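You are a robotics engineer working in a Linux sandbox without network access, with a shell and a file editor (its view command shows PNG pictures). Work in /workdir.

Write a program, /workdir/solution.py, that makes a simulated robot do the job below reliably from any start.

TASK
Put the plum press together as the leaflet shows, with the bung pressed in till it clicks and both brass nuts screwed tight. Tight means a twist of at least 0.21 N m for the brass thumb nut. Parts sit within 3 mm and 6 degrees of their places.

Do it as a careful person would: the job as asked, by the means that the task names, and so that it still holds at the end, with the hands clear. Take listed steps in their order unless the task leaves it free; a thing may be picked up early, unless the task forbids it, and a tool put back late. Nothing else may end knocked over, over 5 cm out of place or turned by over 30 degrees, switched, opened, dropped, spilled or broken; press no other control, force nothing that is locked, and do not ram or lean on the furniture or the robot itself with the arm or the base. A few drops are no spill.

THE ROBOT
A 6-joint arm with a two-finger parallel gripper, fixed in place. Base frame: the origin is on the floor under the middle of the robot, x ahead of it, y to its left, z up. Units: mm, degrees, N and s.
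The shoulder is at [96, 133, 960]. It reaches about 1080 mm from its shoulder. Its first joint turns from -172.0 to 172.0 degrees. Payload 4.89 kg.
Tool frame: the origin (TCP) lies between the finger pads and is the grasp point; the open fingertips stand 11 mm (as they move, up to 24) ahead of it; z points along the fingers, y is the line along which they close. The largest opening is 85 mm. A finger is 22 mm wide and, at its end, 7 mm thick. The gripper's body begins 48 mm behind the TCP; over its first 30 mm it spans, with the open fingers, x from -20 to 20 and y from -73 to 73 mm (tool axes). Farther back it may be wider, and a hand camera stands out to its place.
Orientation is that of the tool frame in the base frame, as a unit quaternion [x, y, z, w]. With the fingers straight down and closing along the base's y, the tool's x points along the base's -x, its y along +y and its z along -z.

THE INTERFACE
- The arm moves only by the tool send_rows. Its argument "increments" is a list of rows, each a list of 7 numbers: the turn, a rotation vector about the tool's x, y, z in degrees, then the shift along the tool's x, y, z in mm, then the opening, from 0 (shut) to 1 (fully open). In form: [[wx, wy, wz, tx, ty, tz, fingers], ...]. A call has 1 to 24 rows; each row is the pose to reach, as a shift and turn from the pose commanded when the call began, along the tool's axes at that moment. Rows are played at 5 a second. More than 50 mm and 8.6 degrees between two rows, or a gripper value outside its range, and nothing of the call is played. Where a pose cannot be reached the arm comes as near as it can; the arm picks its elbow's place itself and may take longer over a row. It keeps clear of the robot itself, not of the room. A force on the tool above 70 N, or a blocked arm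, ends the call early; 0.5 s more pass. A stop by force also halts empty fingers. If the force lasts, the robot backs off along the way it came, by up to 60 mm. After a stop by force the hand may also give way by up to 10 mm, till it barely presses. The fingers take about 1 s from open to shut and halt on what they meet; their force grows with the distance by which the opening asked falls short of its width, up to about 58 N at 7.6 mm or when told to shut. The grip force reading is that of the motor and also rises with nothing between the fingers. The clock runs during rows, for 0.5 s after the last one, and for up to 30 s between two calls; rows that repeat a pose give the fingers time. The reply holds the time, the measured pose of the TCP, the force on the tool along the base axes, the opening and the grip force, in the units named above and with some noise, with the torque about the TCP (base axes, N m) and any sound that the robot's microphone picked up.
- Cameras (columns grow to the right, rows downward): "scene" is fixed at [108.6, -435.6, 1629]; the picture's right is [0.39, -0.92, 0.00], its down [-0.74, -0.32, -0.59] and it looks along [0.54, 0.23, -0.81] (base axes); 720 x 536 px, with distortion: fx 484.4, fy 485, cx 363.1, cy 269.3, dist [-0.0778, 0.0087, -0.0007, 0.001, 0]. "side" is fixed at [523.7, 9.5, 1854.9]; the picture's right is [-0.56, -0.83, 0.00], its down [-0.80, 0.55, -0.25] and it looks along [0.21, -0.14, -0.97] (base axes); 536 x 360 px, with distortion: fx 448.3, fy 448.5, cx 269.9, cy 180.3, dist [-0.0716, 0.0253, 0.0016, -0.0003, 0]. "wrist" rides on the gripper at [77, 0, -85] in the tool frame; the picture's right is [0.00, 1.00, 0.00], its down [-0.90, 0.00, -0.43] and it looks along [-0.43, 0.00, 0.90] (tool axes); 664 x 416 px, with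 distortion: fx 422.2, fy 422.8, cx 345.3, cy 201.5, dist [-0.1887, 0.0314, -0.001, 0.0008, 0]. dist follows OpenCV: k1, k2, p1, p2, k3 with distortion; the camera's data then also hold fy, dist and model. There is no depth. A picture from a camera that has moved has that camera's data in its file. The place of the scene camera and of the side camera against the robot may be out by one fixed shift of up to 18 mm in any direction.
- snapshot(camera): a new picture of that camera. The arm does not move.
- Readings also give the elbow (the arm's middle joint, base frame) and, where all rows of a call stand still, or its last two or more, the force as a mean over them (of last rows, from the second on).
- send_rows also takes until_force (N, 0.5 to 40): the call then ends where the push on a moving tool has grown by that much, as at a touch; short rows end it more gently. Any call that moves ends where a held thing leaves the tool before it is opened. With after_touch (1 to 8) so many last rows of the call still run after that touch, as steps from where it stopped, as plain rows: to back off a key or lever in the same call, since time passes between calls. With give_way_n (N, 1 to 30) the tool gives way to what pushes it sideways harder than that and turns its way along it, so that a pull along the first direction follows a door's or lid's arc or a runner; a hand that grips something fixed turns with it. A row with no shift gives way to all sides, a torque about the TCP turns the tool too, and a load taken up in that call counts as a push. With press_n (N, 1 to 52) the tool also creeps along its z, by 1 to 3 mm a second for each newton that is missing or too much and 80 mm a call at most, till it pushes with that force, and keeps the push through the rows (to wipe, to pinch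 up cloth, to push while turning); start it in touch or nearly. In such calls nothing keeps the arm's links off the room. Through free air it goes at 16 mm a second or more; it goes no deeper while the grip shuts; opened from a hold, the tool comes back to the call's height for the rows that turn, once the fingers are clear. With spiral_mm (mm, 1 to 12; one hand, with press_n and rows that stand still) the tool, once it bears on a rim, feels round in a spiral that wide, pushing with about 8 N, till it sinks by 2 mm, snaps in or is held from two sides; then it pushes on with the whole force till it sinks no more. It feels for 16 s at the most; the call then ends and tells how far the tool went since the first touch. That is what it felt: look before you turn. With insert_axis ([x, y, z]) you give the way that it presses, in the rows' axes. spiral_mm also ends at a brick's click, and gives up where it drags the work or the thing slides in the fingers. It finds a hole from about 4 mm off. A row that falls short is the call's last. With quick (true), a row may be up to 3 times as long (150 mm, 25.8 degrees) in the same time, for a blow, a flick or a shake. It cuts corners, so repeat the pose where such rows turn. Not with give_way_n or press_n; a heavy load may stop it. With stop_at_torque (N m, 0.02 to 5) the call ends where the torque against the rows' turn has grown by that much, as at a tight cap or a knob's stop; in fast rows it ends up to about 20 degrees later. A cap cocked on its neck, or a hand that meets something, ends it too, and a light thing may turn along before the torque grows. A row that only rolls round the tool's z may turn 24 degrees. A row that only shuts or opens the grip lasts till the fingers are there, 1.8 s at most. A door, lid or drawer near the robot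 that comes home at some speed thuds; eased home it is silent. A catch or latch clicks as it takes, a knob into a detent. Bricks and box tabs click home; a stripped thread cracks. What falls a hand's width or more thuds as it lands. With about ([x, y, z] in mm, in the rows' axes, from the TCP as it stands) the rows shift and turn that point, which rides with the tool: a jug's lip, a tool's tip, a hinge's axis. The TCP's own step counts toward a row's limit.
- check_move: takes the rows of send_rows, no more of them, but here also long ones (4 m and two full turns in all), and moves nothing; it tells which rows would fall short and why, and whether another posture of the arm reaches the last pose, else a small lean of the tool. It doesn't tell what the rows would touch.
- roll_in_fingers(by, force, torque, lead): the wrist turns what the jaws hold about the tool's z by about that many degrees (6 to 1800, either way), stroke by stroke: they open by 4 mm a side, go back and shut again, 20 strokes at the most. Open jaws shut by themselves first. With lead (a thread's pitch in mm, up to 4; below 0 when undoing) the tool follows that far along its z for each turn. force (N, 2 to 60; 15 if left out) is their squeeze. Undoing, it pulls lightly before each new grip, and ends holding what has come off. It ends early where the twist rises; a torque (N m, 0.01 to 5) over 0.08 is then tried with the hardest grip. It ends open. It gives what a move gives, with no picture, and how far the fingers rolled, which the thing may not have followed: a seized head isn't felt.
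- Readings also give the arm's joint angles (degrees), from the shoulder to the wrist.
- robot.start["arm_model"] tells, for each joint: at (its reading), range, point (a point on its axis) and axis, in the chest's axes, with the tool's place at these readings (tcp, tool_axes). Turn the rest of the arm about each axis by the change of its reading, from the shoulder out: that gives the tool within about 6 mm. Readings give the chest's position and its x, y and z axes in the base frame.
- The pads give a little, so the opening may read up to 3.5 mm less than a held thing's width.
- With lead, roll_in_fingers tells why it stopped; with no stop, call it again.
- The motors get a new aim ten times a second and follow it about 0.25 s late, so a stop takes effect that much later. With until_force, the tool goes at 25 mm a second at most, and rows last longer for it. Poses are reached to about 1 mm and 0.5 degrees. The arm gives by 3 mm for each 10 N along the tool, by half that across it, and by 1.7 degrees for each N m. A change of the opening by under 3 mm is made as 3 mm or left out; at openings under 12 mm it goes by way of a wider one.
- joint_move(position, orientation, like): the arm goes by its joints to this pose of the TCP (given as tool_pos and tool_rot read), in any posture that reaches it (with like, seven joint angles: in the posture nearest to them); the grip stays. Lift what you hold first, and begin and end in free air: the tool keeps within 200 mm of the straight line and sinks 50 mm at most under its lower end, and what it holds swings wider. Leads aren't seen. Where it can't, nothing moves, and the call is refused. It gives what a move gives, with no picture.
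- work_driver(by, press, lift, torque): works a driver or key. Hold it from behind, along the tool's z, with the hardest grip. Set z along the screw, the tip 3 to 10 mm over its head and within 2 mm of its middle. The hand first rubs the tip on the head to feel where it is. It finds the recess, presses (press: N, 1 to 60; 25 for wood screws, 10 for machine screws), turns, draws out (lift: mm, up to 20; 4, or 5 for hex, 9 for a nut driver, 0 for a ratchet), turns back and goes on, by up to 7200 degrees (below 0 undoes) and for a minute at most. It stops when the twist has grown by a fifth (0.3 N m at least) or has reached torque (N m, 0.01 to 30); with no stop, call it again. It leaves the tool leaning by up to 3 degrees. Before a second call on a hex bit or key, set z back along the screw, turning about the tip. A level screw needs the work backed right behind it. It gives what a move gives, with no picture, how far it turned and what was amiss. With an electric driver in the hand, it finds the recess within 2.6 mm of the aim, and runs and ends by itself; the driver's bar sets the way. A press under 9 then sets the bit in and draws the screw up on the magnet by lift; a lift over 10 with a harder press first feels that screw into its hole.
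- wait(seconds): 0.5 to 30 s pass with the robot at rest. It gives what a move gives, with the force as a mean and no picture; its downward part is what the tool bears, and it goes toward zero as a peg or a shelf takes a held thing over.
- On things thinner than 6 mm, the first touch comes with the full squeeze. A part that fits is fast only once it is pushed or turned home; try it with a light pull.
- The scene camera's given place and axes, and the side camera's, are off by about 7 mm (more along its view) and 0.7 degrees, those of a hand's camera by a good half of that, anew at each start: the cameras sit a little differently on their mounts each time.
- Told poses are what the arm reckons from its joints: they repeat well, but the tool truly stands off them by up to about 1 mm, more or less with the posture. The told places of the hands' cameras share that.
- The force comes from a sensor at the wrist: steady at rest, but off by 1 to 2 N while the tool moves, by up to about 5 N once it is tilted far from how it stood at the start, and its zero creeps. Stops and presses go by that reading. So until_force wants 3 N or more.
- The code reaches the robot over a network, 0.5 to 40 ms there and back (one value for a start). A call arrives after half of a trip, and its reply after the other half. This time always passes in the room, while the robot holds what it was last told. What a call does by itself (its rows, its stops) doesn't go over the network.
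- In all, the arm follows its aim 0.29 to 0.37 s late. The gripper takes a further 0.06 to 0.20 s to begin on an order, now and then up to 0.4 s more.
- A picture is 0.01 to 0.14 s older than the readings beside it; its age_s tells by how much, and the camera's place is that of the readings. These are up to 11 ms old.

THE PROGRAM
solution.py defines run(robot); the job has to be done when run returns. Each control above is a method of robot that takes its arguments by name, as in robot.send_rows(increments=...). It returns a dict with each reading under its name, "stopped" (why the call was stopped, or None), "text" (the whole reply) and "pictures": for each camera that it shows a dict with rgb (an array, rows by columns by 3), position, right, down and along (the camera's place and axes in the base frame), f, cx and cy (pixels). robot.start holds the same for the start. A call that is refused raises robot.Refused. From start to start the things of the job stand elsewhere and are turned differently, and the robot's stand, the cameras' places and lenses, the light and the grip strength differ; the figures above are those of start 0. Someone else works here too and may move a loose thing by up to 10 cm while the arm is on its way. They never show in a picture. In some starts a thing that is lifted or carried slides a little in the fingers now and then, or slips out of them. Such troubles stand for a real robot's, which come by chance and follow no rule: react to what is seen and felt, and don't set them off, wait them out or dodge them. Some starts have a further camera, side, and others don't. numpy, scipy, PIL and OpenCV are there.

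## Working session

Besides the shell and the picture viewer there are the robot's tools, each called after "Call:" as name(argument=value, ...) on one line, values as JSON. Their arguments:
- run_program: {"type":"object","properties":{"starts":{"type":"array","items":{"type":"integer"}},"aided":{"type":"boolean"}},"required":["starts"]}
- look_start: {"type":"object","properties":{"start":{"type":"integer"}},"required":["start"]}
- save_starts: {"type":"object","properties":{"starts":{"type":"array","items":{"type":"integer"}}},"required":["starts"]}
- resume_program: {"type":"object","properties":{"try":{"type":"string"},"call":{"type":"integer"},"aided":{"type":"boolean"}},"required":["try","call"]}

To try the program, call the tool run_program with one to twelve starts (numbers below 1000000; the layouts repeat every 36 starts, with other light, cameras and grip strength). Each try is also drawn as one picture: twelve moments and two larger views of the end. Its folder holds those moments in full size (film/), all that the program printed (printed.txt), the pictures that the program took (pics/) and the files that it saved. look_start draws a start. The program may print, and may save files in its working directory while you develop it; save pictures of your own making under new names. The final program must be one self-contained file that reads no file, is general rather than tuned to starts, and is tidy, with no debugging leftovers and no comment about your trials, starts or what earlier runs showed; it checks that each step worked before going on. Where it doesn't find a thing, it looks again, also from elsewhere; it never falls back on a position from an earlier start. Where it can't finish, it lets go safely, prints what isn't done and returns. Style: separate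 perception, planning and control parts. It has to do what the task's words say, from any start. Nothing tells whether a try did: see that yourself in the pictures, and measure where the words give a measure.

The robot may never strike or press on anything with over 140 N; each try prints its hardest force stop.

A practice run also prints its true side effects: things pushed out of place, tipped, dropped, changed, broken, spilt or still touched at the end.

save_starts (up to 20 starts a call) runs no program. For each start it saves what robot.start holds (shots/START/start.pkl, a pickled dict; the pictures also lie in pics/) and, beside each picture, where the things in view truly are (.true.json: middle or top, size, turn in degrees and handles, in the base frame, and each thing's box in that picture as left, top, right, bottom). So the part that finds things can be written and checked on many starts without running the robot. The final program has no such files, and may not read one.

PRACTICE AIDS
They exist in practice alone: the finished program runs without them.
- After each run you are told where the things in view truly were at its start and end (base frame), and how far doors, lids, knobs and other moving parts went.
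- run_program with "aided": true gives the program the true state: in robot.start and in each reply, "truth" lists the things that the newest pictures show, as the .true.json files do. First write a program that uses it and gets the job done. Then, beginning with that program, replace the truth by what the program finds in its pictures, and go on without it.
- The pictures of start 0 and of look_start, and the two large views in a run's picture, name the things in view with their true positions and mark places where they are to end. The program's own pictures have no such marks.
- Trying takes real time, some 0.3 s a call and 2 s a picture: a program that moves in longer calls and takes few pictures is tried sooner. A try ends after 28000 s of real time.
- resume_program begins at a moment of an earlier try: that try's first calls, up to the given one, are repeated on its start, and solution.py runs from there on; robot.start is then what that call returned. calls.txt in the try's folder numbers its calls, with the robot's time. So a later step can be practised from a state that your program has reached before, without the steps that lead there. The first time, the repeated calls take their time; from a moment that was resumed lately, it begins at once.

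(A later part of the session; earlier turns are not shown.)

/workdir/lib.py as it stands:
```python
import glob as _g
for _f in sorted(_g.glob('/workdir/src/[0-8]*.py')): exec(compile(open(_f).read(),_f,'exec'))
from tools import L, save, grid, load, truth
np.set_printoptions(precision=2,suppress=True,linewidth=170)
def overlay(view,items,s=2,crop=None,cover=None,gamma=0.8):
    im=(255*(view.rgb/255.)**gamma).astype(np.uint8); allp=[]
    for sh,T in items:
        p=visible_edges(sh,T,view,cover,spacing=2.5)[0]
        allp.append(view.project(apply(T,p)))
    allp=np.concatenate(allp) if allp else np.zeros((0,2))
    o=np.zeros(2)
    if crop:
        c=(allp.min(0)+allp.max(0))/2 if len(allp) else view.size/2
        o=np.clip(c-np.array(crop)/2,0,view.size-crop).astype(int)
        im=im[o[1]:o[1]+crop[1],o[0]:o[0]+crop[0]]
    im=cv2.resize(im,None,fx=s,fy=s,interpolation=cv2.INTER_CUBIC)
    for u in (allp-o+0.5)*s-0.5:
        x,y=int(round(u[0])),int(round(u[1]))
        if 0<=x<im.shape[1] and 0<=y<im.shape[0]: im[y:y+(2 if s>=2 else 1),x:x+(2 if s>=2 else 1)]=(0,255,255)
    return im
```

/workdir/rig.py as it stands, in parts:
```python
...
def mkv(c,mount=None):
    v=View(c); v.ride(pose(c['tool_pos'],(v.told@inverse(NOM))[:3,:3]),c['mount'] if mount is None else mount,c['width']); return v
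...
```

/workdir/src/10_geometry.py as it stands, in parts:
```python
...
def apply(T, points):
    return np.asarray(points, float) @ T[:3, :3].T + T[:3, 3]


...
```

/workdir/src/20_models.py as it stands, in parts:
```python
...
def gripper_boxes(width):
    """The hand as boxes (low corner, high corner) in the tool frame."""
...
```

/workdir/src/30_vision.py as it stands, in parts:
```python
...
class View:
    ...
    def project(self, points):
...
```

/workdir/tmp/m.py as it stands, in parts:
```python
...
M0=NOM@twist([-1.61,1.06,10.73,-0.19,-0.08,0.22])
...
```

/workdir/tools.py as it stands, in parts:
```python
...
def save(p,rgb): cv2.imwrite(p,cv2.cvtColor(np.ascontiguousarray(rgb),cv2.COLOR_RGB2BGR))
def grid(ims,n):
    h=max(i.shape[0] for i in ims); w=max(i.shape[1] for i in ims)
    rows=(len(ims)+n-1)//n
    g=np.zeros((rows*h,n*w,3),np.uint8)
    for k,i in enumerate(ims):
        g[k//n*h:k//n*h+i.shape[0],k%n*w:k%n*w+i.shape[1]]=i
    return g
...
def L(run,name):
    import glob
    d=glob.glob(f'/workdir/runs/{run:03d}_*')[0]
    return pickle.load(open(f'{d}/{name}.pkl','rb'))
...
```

View /workdir/tmp/a.png

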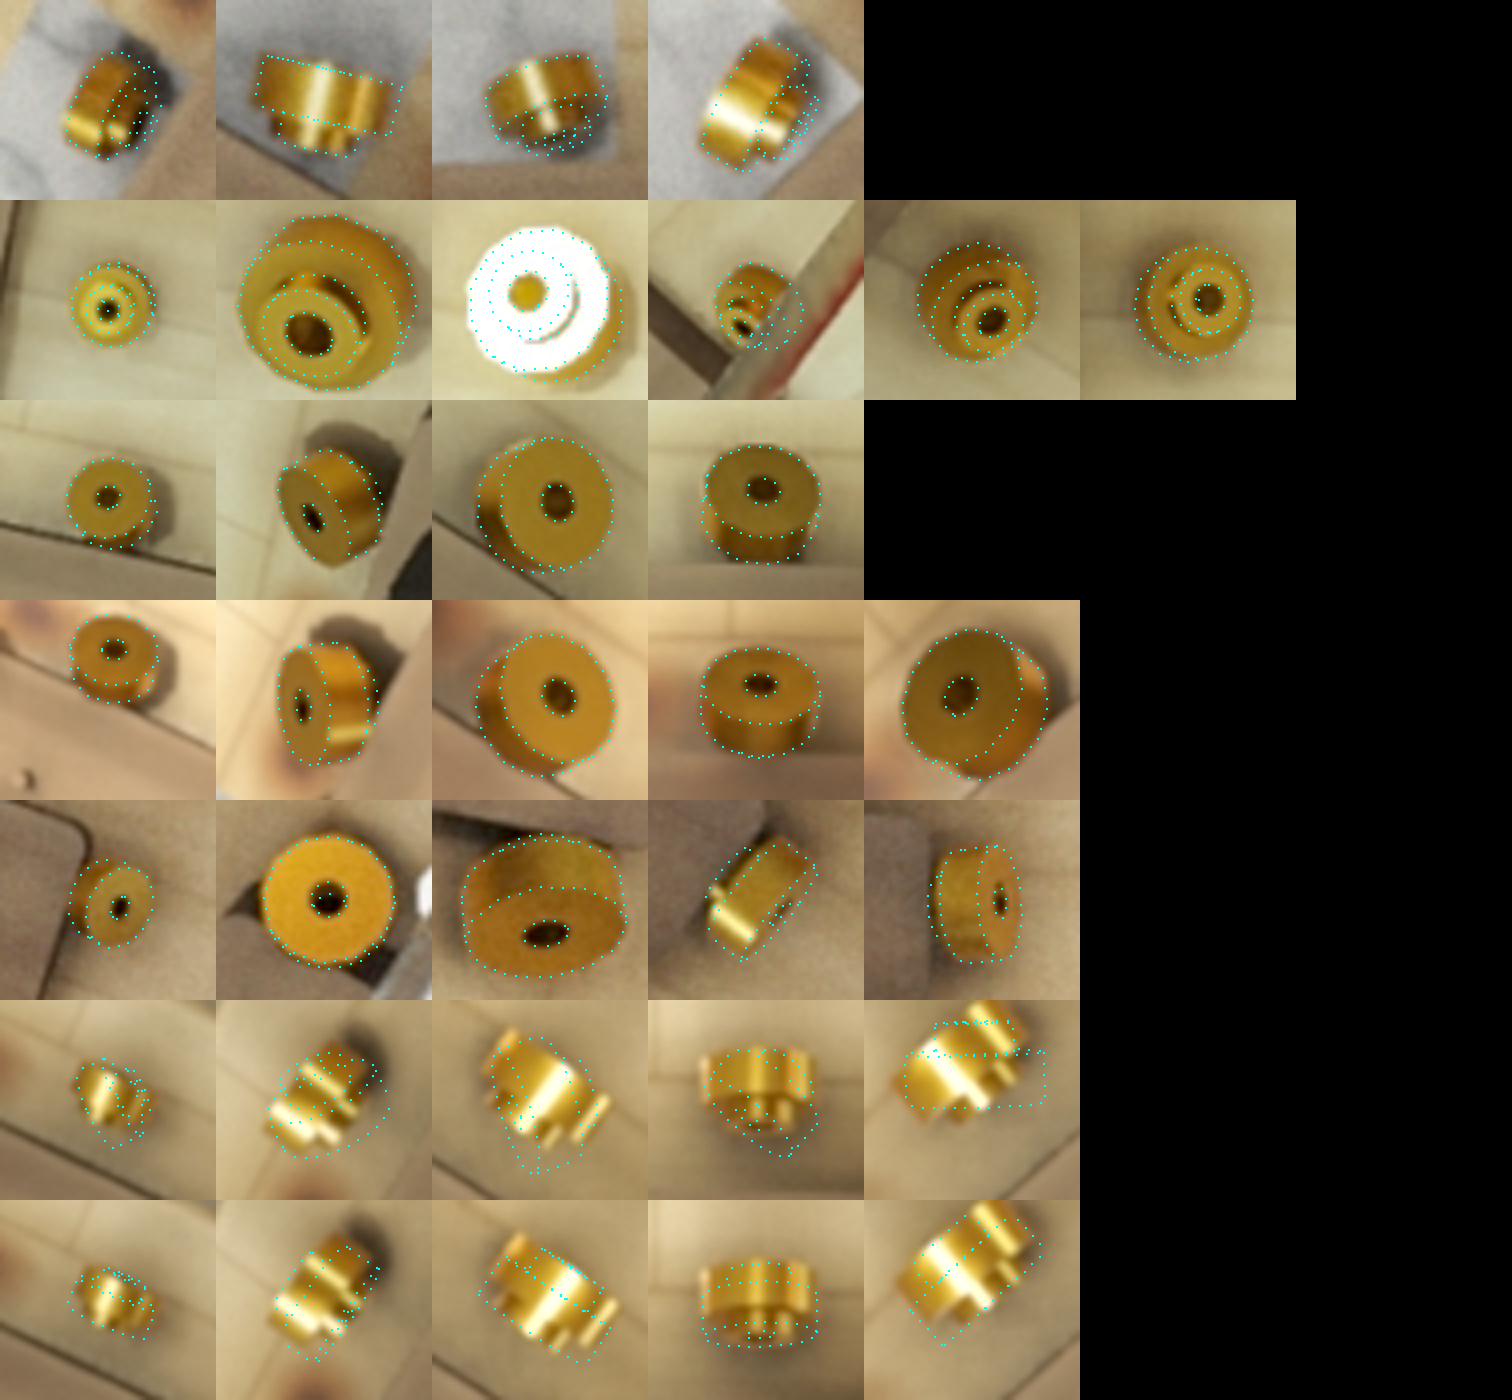

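```bash
cd /workdir; for n in 6 7 8 9 10; do echo "## $n"; cat exp$n.py; done | cut -c1-260; grep -h "spiral\|felt\|sank\|sink" runs/00[89]*/printed.txt runs/01[0-3]*/printed.txt | cut -c1-600 | head -8
```

```text
## 6
def run(robot):
    g=Rig(robot); g.mount=M0
    B=frame([328.2,-401.1,749.1],heading(-62.3)-0.08*UP,UP)
    tray=TRAY.at(TRAY0); pan=PAN0
    ax=heading(-62.3); side=np.cross(UP,ax)
    c=apply(B,[0,0,4.9]); c[2]=741.5
    G=tool_at(c,-UP,ax,30,0)
    g.opening=40; g.fly(raised(G,50)); v=g.snap('a0'); g.go(G); g.say('down'); g.grip(27); g.say('grip'); g.rest(); g.say('rest')
    H=inverse(g.pose)@B
    g.go(raised(G,40)); g.say('lift'); v=g.snap('a1')
    f=fit(BUNG,v.tool@H,[v],(2,2,2,5,5,0)); print('inhand',untwist(inverse(v.tool@H)@f.pose),f.score)
    B2=frame(apply(TRAY0,[75,-15,25.1]),heading(-135)-0.08*UP,UP)
    G2=B2@inverse(H); print(posture(G2))
    g.fly(raised(G2,8),850); print(g.feel(raised(G2,-3),4,2)); g.say('set'); g.grip(40); g.go(raised(g.aim,50))
    v=g.snap('a2'); f=fit(BUNG,B2,[v],(5,5,0.5,10,10,0),reaches=(12,8,5,3,2)); print('set',untwist(inverse(B2)@f.pose),f.score); B=f.pose
    ax=unit(B[:3,2]*[1,1,0])
    t=np.radians(50); z=-UP*np.cos(t)-ax*np.sin(t)
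    c=apply(B,[0,0,8.5]); c[2]=756+11*np.sin(t)+0.8
    G=tool_at(c,z,np.cross(UP,ax),16,0)
    if G[2,0]<0: G=G@turn(UP,180)
    print('tilted',posture(G),clear(G,28,tray.cloud))
    g.opening=28; g.fly(G@shift(z=-40),850); v=g.snap('a3'); g.go(G); g.say('down'); g.grip(0); g.say('grip'); H=inverse(g.pose)@B
    g.go(raised(G,40)); v=g.snap('a4')
    f=fit(BUNG,v.tool@H,[v],(2,2,2,5,5,0)); print('inhand',untwist(inverse(v.tool@H)@f.pose),f.score)
    seat=pan@pose(SPOUT_HOLE)
    cands=[seat@turn(UP,a)@inverse(H) for a in range(0,360,10)]
    P=min(cands,key=lambda P:P[:3,2]@heading(140)); print(posture(P),clear(P,28,PAN.at(pan).cloud))
    g.fly(raised(P,14),950); v=g.snap('a5')
    f=fit(BUNG,v.tool@H,[v],(2,2,2,5,5,0)); print('inhand',untwist(inverse(v.tool@H)@f.pose),f.score)
    g.feel(raised(P,0),5,2); g.say('touch'); print(untwist(inverse(seat)@g.pose@H)); g.snap('a6')
    g.grip(28); g.go(g.aim@shift(z=-40)); v=g.snap('a7')
    f=fit(BUNG,seat@shift(z=4),[v],(0.5,0.5,5,3,3,0)); print('stands',untwist(inverse(seat)@f.pose),f.score)
    Q=tool_at(apply(seat,[0,0,19.8]),-UP,heading(50),0,0)
    if abs(posture(Q)[1])>90: Q=Q@turn(UP,180)
    g.opening=0; g.fly(raised(Q,14),900); g.say('over')
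    for F in (5,10,20,30,40):
        g.feel(raised(Q,-14),F if F==5 else 10,1); g.say(f'press {F}'); print('  top at',g.pose[2,3]-Q[2,3]); g.rest(); g.say('   rest')
    g.go(raised(Q,60)); v=g.snap('a8')
    f=fit(BUNG,seat,[v],(0.5,0.5,5,3,3,0)); print('stands',untwist(inverse(seat)@f.pose),f.score)
## 7
def run(robot):
    g=Rig(robot); g.mount=M0; pan=PAN0; seat=pan@pose(SPOUT_HOLE); g.opening=0
    Q=tool_at(apply(seat,[0,0,19.8]),-UP,heading(50),0,0)
    if abs(posture(Q)[1])>90: Q=Q@turn(UP,180)
    g.feel(raised(Q,-14),5); g.say('touch'); print('  top at',g.pose[2,3]-Q[2,3])
    for F in (8,14,20,26,32,40,50):
        g.play([g.aim]*5,press_n=F); g.say(f'press {F}'); print('  top at',g.pose[2,3]-Q[2,3])
    g.go(raised(Q,60)); g.say('up'); g.feel(raised(Q,-14),5); g.say('touch'); print('  top at',g.pose[2,3]-Q[2,3])
    g.go(raised(Q,60)); g.opening=60
    for k,(yaw,pitch) in enumerate([(-40,30),(-70,35),(-40,64)]):
        g.go(looking_at(seat[:3,3],yaw,pitch,170)); v=g.snap(f'b{k}')
        f=fit(BUNG,seat,[v],(0.5,0.5,5,3,3,0),PAN.at(pan)); print('stands',untwist(inverse(seat)@f.pose),f.score)
## 8
def run(robot):
    g=Rig(robot); g.mount=M0; pan=PAN0
    Y=TRAY0@TRAY_YOKE
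    G=tool_at(apply(Y,[0,0,63]),-UP,Y[:3,0],7.5,0)
    if abs(posture(G)[1])>90: G=G@turn(UP,180)
    g.opening=24; g.fly(raised(G,40)); v=g.snap('y0'); f=fit(YOKE,Y,[v],(2,2,0,0,0,2)); print('yoke',untwist(inverse(Y)@f.pose),f.score); G=f.pose@inverse(Y)@G; Y=f.pose
    g.go(G); g.rest(); g.say('down'); g.grip(0); g.say('grip'); H=inverse(g.pose)@Y
    g.go(raised(G,50)); g.rest(); g.say('lift'); v=g.snap('y1')
    f=fit(YOKE,v.tool@H,[v],(2,2,2,3,1,1)); print('inhand',untwist(inverse(v.tool@H)@f.pose),f.score)
    seat=pan@shift(z=POST_SHOULDER)
    P=min([seat@turn(UP,a)@inverse(H) for a in (0,180)],key=lambda P:abs(posture(P)[1])); seat=P@H
    g.fly(raised(P,29+8),1060); v=g.snap('y2')
    f=fit(YOKE,v.tool@H,[v],(2,2,2,3,1,1)); print('inhand',untwist(inverse(v.tool@H)@f.pose),f.score)
    p=fit(PAN,pan,[v],(2,2,0,0,0,1),YOKE.at(f.pose)); print('pan',untwist(inverse(pan)@p.pose),p.score,p.count)
    H2=inverse(v.tool)@f.pose; P=seat@inverse(H2)
    g.go(raised(P,33)); print('err',untwist(inverse(seat)@g.pose@H2))
    g.feel(raised(P,-4),8); g.say('push'); print('err',untwist(inverse(seat)@g.pose@H2)); g.snap('y3')
    if (g.pose@H2)[2,3]>seat[2,3]+3:
        g.play([g.aim]*3,press_n=10,spiral_mm=4); g.say('spiral'); print('err',untwist(inverse(seat)@g.pose@H2))
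    g.grip(24); g.go(raised(g.aim,40)); v=g.snap('y4'); f=fit(YOKE,seat,[v],(1,1,10,2,2,1)); print('yoke',untwist(inverse(seat)@f.pose),f.score)
    N=upright([456.6,-278.7,764],130)
    G=tool_at(apply(N,[0,0,-3]),-UP,N[:3,0],28,0)
    g.opening=40; g.fly(raised(G,40)); v=g.snap('n0'); f=fit(NUT,N,[v],(2,2,0,0,0,10)); print('nut',untwist(inverse(N)@f.pose),f.score); N=f.pose
    G=tool_at(apply(N,[0,0,-3]),-UP,N[:3,0],28,0); print(posture(G),clear(G,40,TRAY.at(TRAY0).cloud))
    G=min([tool_at(apply(N,[0,0,-3]),-UP,(N@turn(UP,a))[:3,0],28,0) for a in range(0,360,30)],key=lambda G:abs(posture(G)[1])/100-min(4,clear(G,40,TRAY.at(TRAY0).cloud)[0]))
    g.go(raised(G,20),G); g.grip(0); g.say('grip'); H=inverse(g.pose)@N
    g.go(raised(G,30)); g.rest(); g.say('lift')
    seat=pan@shift(POST_SPAN,0,POST_SHOULDER+13.5+8)
    P=min([seat@turn(UP,a)@inverse(H) for a in range(0,360,10)],key=lambda P:abs(posture(P)[1])); seat=P@H
    g.fly(raised(P,25),1020); v=g.snap('n1')
    f=fit(NUT,v.tool@H,[v],(2,2,1,3,3,3)); print('inhand',untwist(inverse(v.tool@H)@f.pose),f.score)
    g.feel(raised(P,0),5); g.say('touch'); print('err',untwist(inverse(seat)@g.pose@H)); g.snap('n2')
    g.play([g.aim]*3,press_n=6); g.say('press'); print('err',untwist(inverse(seat)@g.pose@H))
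    g.reply=robot.roll_in_fingers(by=720,lead=1.25,force=15); g.say('roll'); print(g.reply['text']); print('err',untwist(inverse(seat)@g.pose@H)); g.snap('n3')
## 9
def run(robot):
    g=Rig(robot); g.mount=M0; pan=PAN0
    seat=pan@shift(POST_SPAN,0,POST_SHOULDER+13.5+8)
    print(g.reply.get("joints allow a turn about the tool's z of"))
    g.go(raised(g.aim,6)); g.go(raised(g.aim,20)); g.opening=38
    def at(h,roll): return rolled(apply(seat,[0,0,h-2+finger_reach(28)]),-UP,roll)
    h=5.7
    g.go(at(h+20,0)); v=g.snap('n0'); f=fit(NUT,raised(seat,h),[v],(0.3,0.3,3,0,0,20)); print('nut',untwist(inverse(seat)@f.pose),f.score)
    N=f.pose; h=N[2,3]-seat[2,3]
    r0=-165; off=wrap(yaw_of(at(h,r0))-yaw_of(N),30); print('off',off); r0+=off%30
    print(wrap(yaw_of(at(h,r0))-yaw_of(N),30),r0)
    g.go(at(h+20,r0),at(h,r0))
    for k in range(4):
        g.grip(24); g.say('grip')
        A=g.aim
        g.play([A@turn(UP,a)@shift(z=1.25*a/360) for a in np.linspace(0,300,14)[1:]],stop_at_torque=0.15); g.say('turn'); print(posture(g.pose))
        h-=1.25*300/360
        B=g.aim; g.grip(38); g.play([B@turn(UP,-a) for a in np.linspace(0,300,14)[1:]]); g.say('back')
    v=g.snap('n1'); f=fit(NUT,raised(seat,h),[v],(0.3,0.3,3,0,0,20)); print('nut',h,untwist(inverse(seat)@f.pose),f.score)
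    g.grip(0)
    for k in range(12):
        A=g.aim
        ok=g.play([A@turn(UP,a)@shift(z=1.25*a/360) for a in np.linspace(0,24,5)[1:]],stop_at_torque=0.15); g.say('slow'); print(posture(g.pose))
        if not ok: break
## 10
def run(robot):
    g=Rig(robot); g.mount=M0; pan=PAN0; g.opening=0
    def q(tag): print(tag,'roll %.1f'%posture(g.pose)[1],'Qz',g.reply['torque'][2],'w',g.width,'z',g.pose[2,3],[x for x in g.reply['text'].split('\n') if x.startswith(('heard','stopped','fingers r','strokes'))])
    for k in range(14):
        g.play([g.aim@turn(UP,2)]*2); q('step')
        if abs(g.reply['torque'][2])>0.5: break
    g.play([g.aim@turn(UP,-2)]*2); q('back')
    g.grip(38); A=g.aim; g.play([A@turn(UP,-a) for a in np.linspace(0,180,9)[1:]])
    g.reply=robot.roll_in_fingers(by=120,lead=1.25,force=15,torque=0.35); g.say('roll'); q('roll'); g.aim=g.pose; g.opening=38
    g.go(raised(g.aim,40))
    Hd=upright([528.1,-375.6,764],44.1)
    G=tool_at(apply(Hd,[0,0,-6]),-UP,Hd[:3,1],24,0)
    if abs(posture(G)[1])>90: G=G@turn(UP,180)
    g.opening=34; g.fly(raised(G,40),1020); v=g.snap('h0'); f=fit(HANDLE,Hd,[v],(2,2,0,0,0,2)); print('handle',untwist(inverse(Hd)@f.pose),f.score); G=f.pose@inverse(Hd)@G; Hd=f.pose
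    print(clear(G,34,TRAY.at(TRAY0).cloud)); g.go(G); g.grip(0); g.say('grip'); H=inverse(g.pose)@Hd
    g.go(raised(G,30)); g.rest(); g.say('lift')
    seat=pan@shift(0,0,POST_SHOULDER+62+7.8)
    P=min([seat@turn(UP,a)@inverse(H) for a in (0,180)],key=lambda P:abs(posture(P)[1])); seat=P@H
    g.fly(raised(P,24),1040); v=g.snap('h1')
    f=fit(HANDLE,v.tool@H,[v],(2,2,1,3,3,3)); print('inhand',untwist(inverse(v.tool@H)@f.pose),f.score)
    y=fit(YOKE,pan@shift(z=137),[v],(1,1,0,0,0,1),HANDLE.at(f.pose)); print('yoke',untwist(inverse(pan@shift(z=137))@y.pose),y.score)
    g.feel(raised(P,-3),6); g.say('touch'); print('err',untwist(inverse(seat)@g.pose@H)); g.snap('h2')
    g.play([g.aim]*3,press_n=10,spiral_mm=3); g.say('spiral'); print('err',untwist(inverse(seat)@g.pose@H))
    g.play([g.aim]*4,press_n=20); g.say('press'); print('err',untwist(inverse(seat)@g.pose@H))
    g.go(raised(g.pose,0)); g.grip(34); g.go(raised(g.aim,40)); v=g.snap('h3'); f=fit(HANDLE,seat,[v],(1,1,5,3,3,3)); print('placed',untwist(inverse(seat)@f.pose),f.score)
    seat=pan@shift(POST_SPAN,0,POST_SHOULDER+13.5+8)
    P=rolled(apply(seat,[0,0,-2+finger_reach(28)]),-UP,-100); 
    P=min([P@turn(UP,a) for a in range(0,90,15)],key=lambda P:abs(P[:3,1]@pan[:3,0]))
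    g.opening=38; g.fly(P,1020); g.grip(0)
    for k in range(16):
        g.play([g.aim@turn(UP,3)]*2); q('step')
    g.grip(38); g.go(raised(g.aim,80))
spiral t 35.8 p [744.4, -223.5, 860.2] aimd [0. 0. 0.] F [-2.0, -3.7, 7.7] Q [-0.32, 0.05, -0.02] w 7.9 57.8 ['mean force: [-1.21, -0.9, 7.92]', 'the tool went since the first touch: [-0.2, 1.0, -0.9]']
spiral t 114.8 p [695.4, -148.2, 847.5] aimd [0. 0. 0.] F [0.2, 0.0, 0.5] Q [0.03, 0.02, 0.01] w 7.9 57.2 ['mean force: [-0.59, -0.34, 7.11]', 'the tool went since the first touch: [1.1, 0.8, -14.0]', 'stopped in row 3: it sank and bears again, or is held from two sides; the commanded pose is now the measured one']
spiral t 301.4 p [705.3, -193.9, 965.6] aimd [0. 0. 0.] F [6.2, -2.5, -1.8] Q [-0.05, -0.02, -0.03] w 23.5 58.0 ['mean force: [0.84, -0.41, 6.68]', 'the tool went since the first touch: [-3.0, 0.4, 0.6]', 'stops so far: 1, the hardest at 71 N', 'stopped in row 3: it sank and bears again, or is held from two sides; the commanded pose is now the measured one']
```

```bash
cd /workdir; cat > tmp/a.py <<'E'
exec(open('/workdir/tmp/m.py').read())
ims=[]
for run,n in ((13,'h0'),(11,'y0')):
  try:
    c=L(run,n); v=mkv(c,M0); w=c['width']; print(w)
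    im=(255*(v.rgb/255.)**0.5).astype(np.uint8); im=cv2.resize(im,None,fx=3,fy=3,interpolation=cv2.INTER_CUBIC)
    for lo,hi in gripper_boxes(w)[:3]:
        x=hi[0]
        P=np.array([[x,lo[1],lo[2]],[x,hi[1],lo[2]],[x,hi[1],hi[2]],[x,lo[1],hi[2]]])
        uv=(v.project(apply(v.tool,P))+0.5)*3
        cv2.polylines(im,[uv.astype(np.int32)],True,(0,255,255),1)
    ims.append(im[600:,650:1650])
  except Exception as e: print(e)
save('tmp/a.png',grid(ims,2))
E
ls runs/01[0-3]*/*.pkl | tr '\n' ' '; python tmp/a.py
```

```text
runs/010_start0/b0.pkl runs/010_start0/b1.pkl runs/010_start0/b2.pkl runs/011_start0/n0.pkl runs/011_start0/n1.pkl runs/011_start0/n2.pkl runs/011_start0/n3.pkl runs/011_start0/y0.pkl runs/011_start0/y1.pkl runs/011_start0/y2.pkl runs/011_start0/y3.pkl runs/011_start0/y4.pkl runs/012_start0/n0.pkl runs/012_start0/n1.pkl runs/013_start0/h0.pkl runs/013_start0/h1.pkl runs/013_start0/h2.pkl runs/013_start0/h3.pkl 34.1
24.0
```

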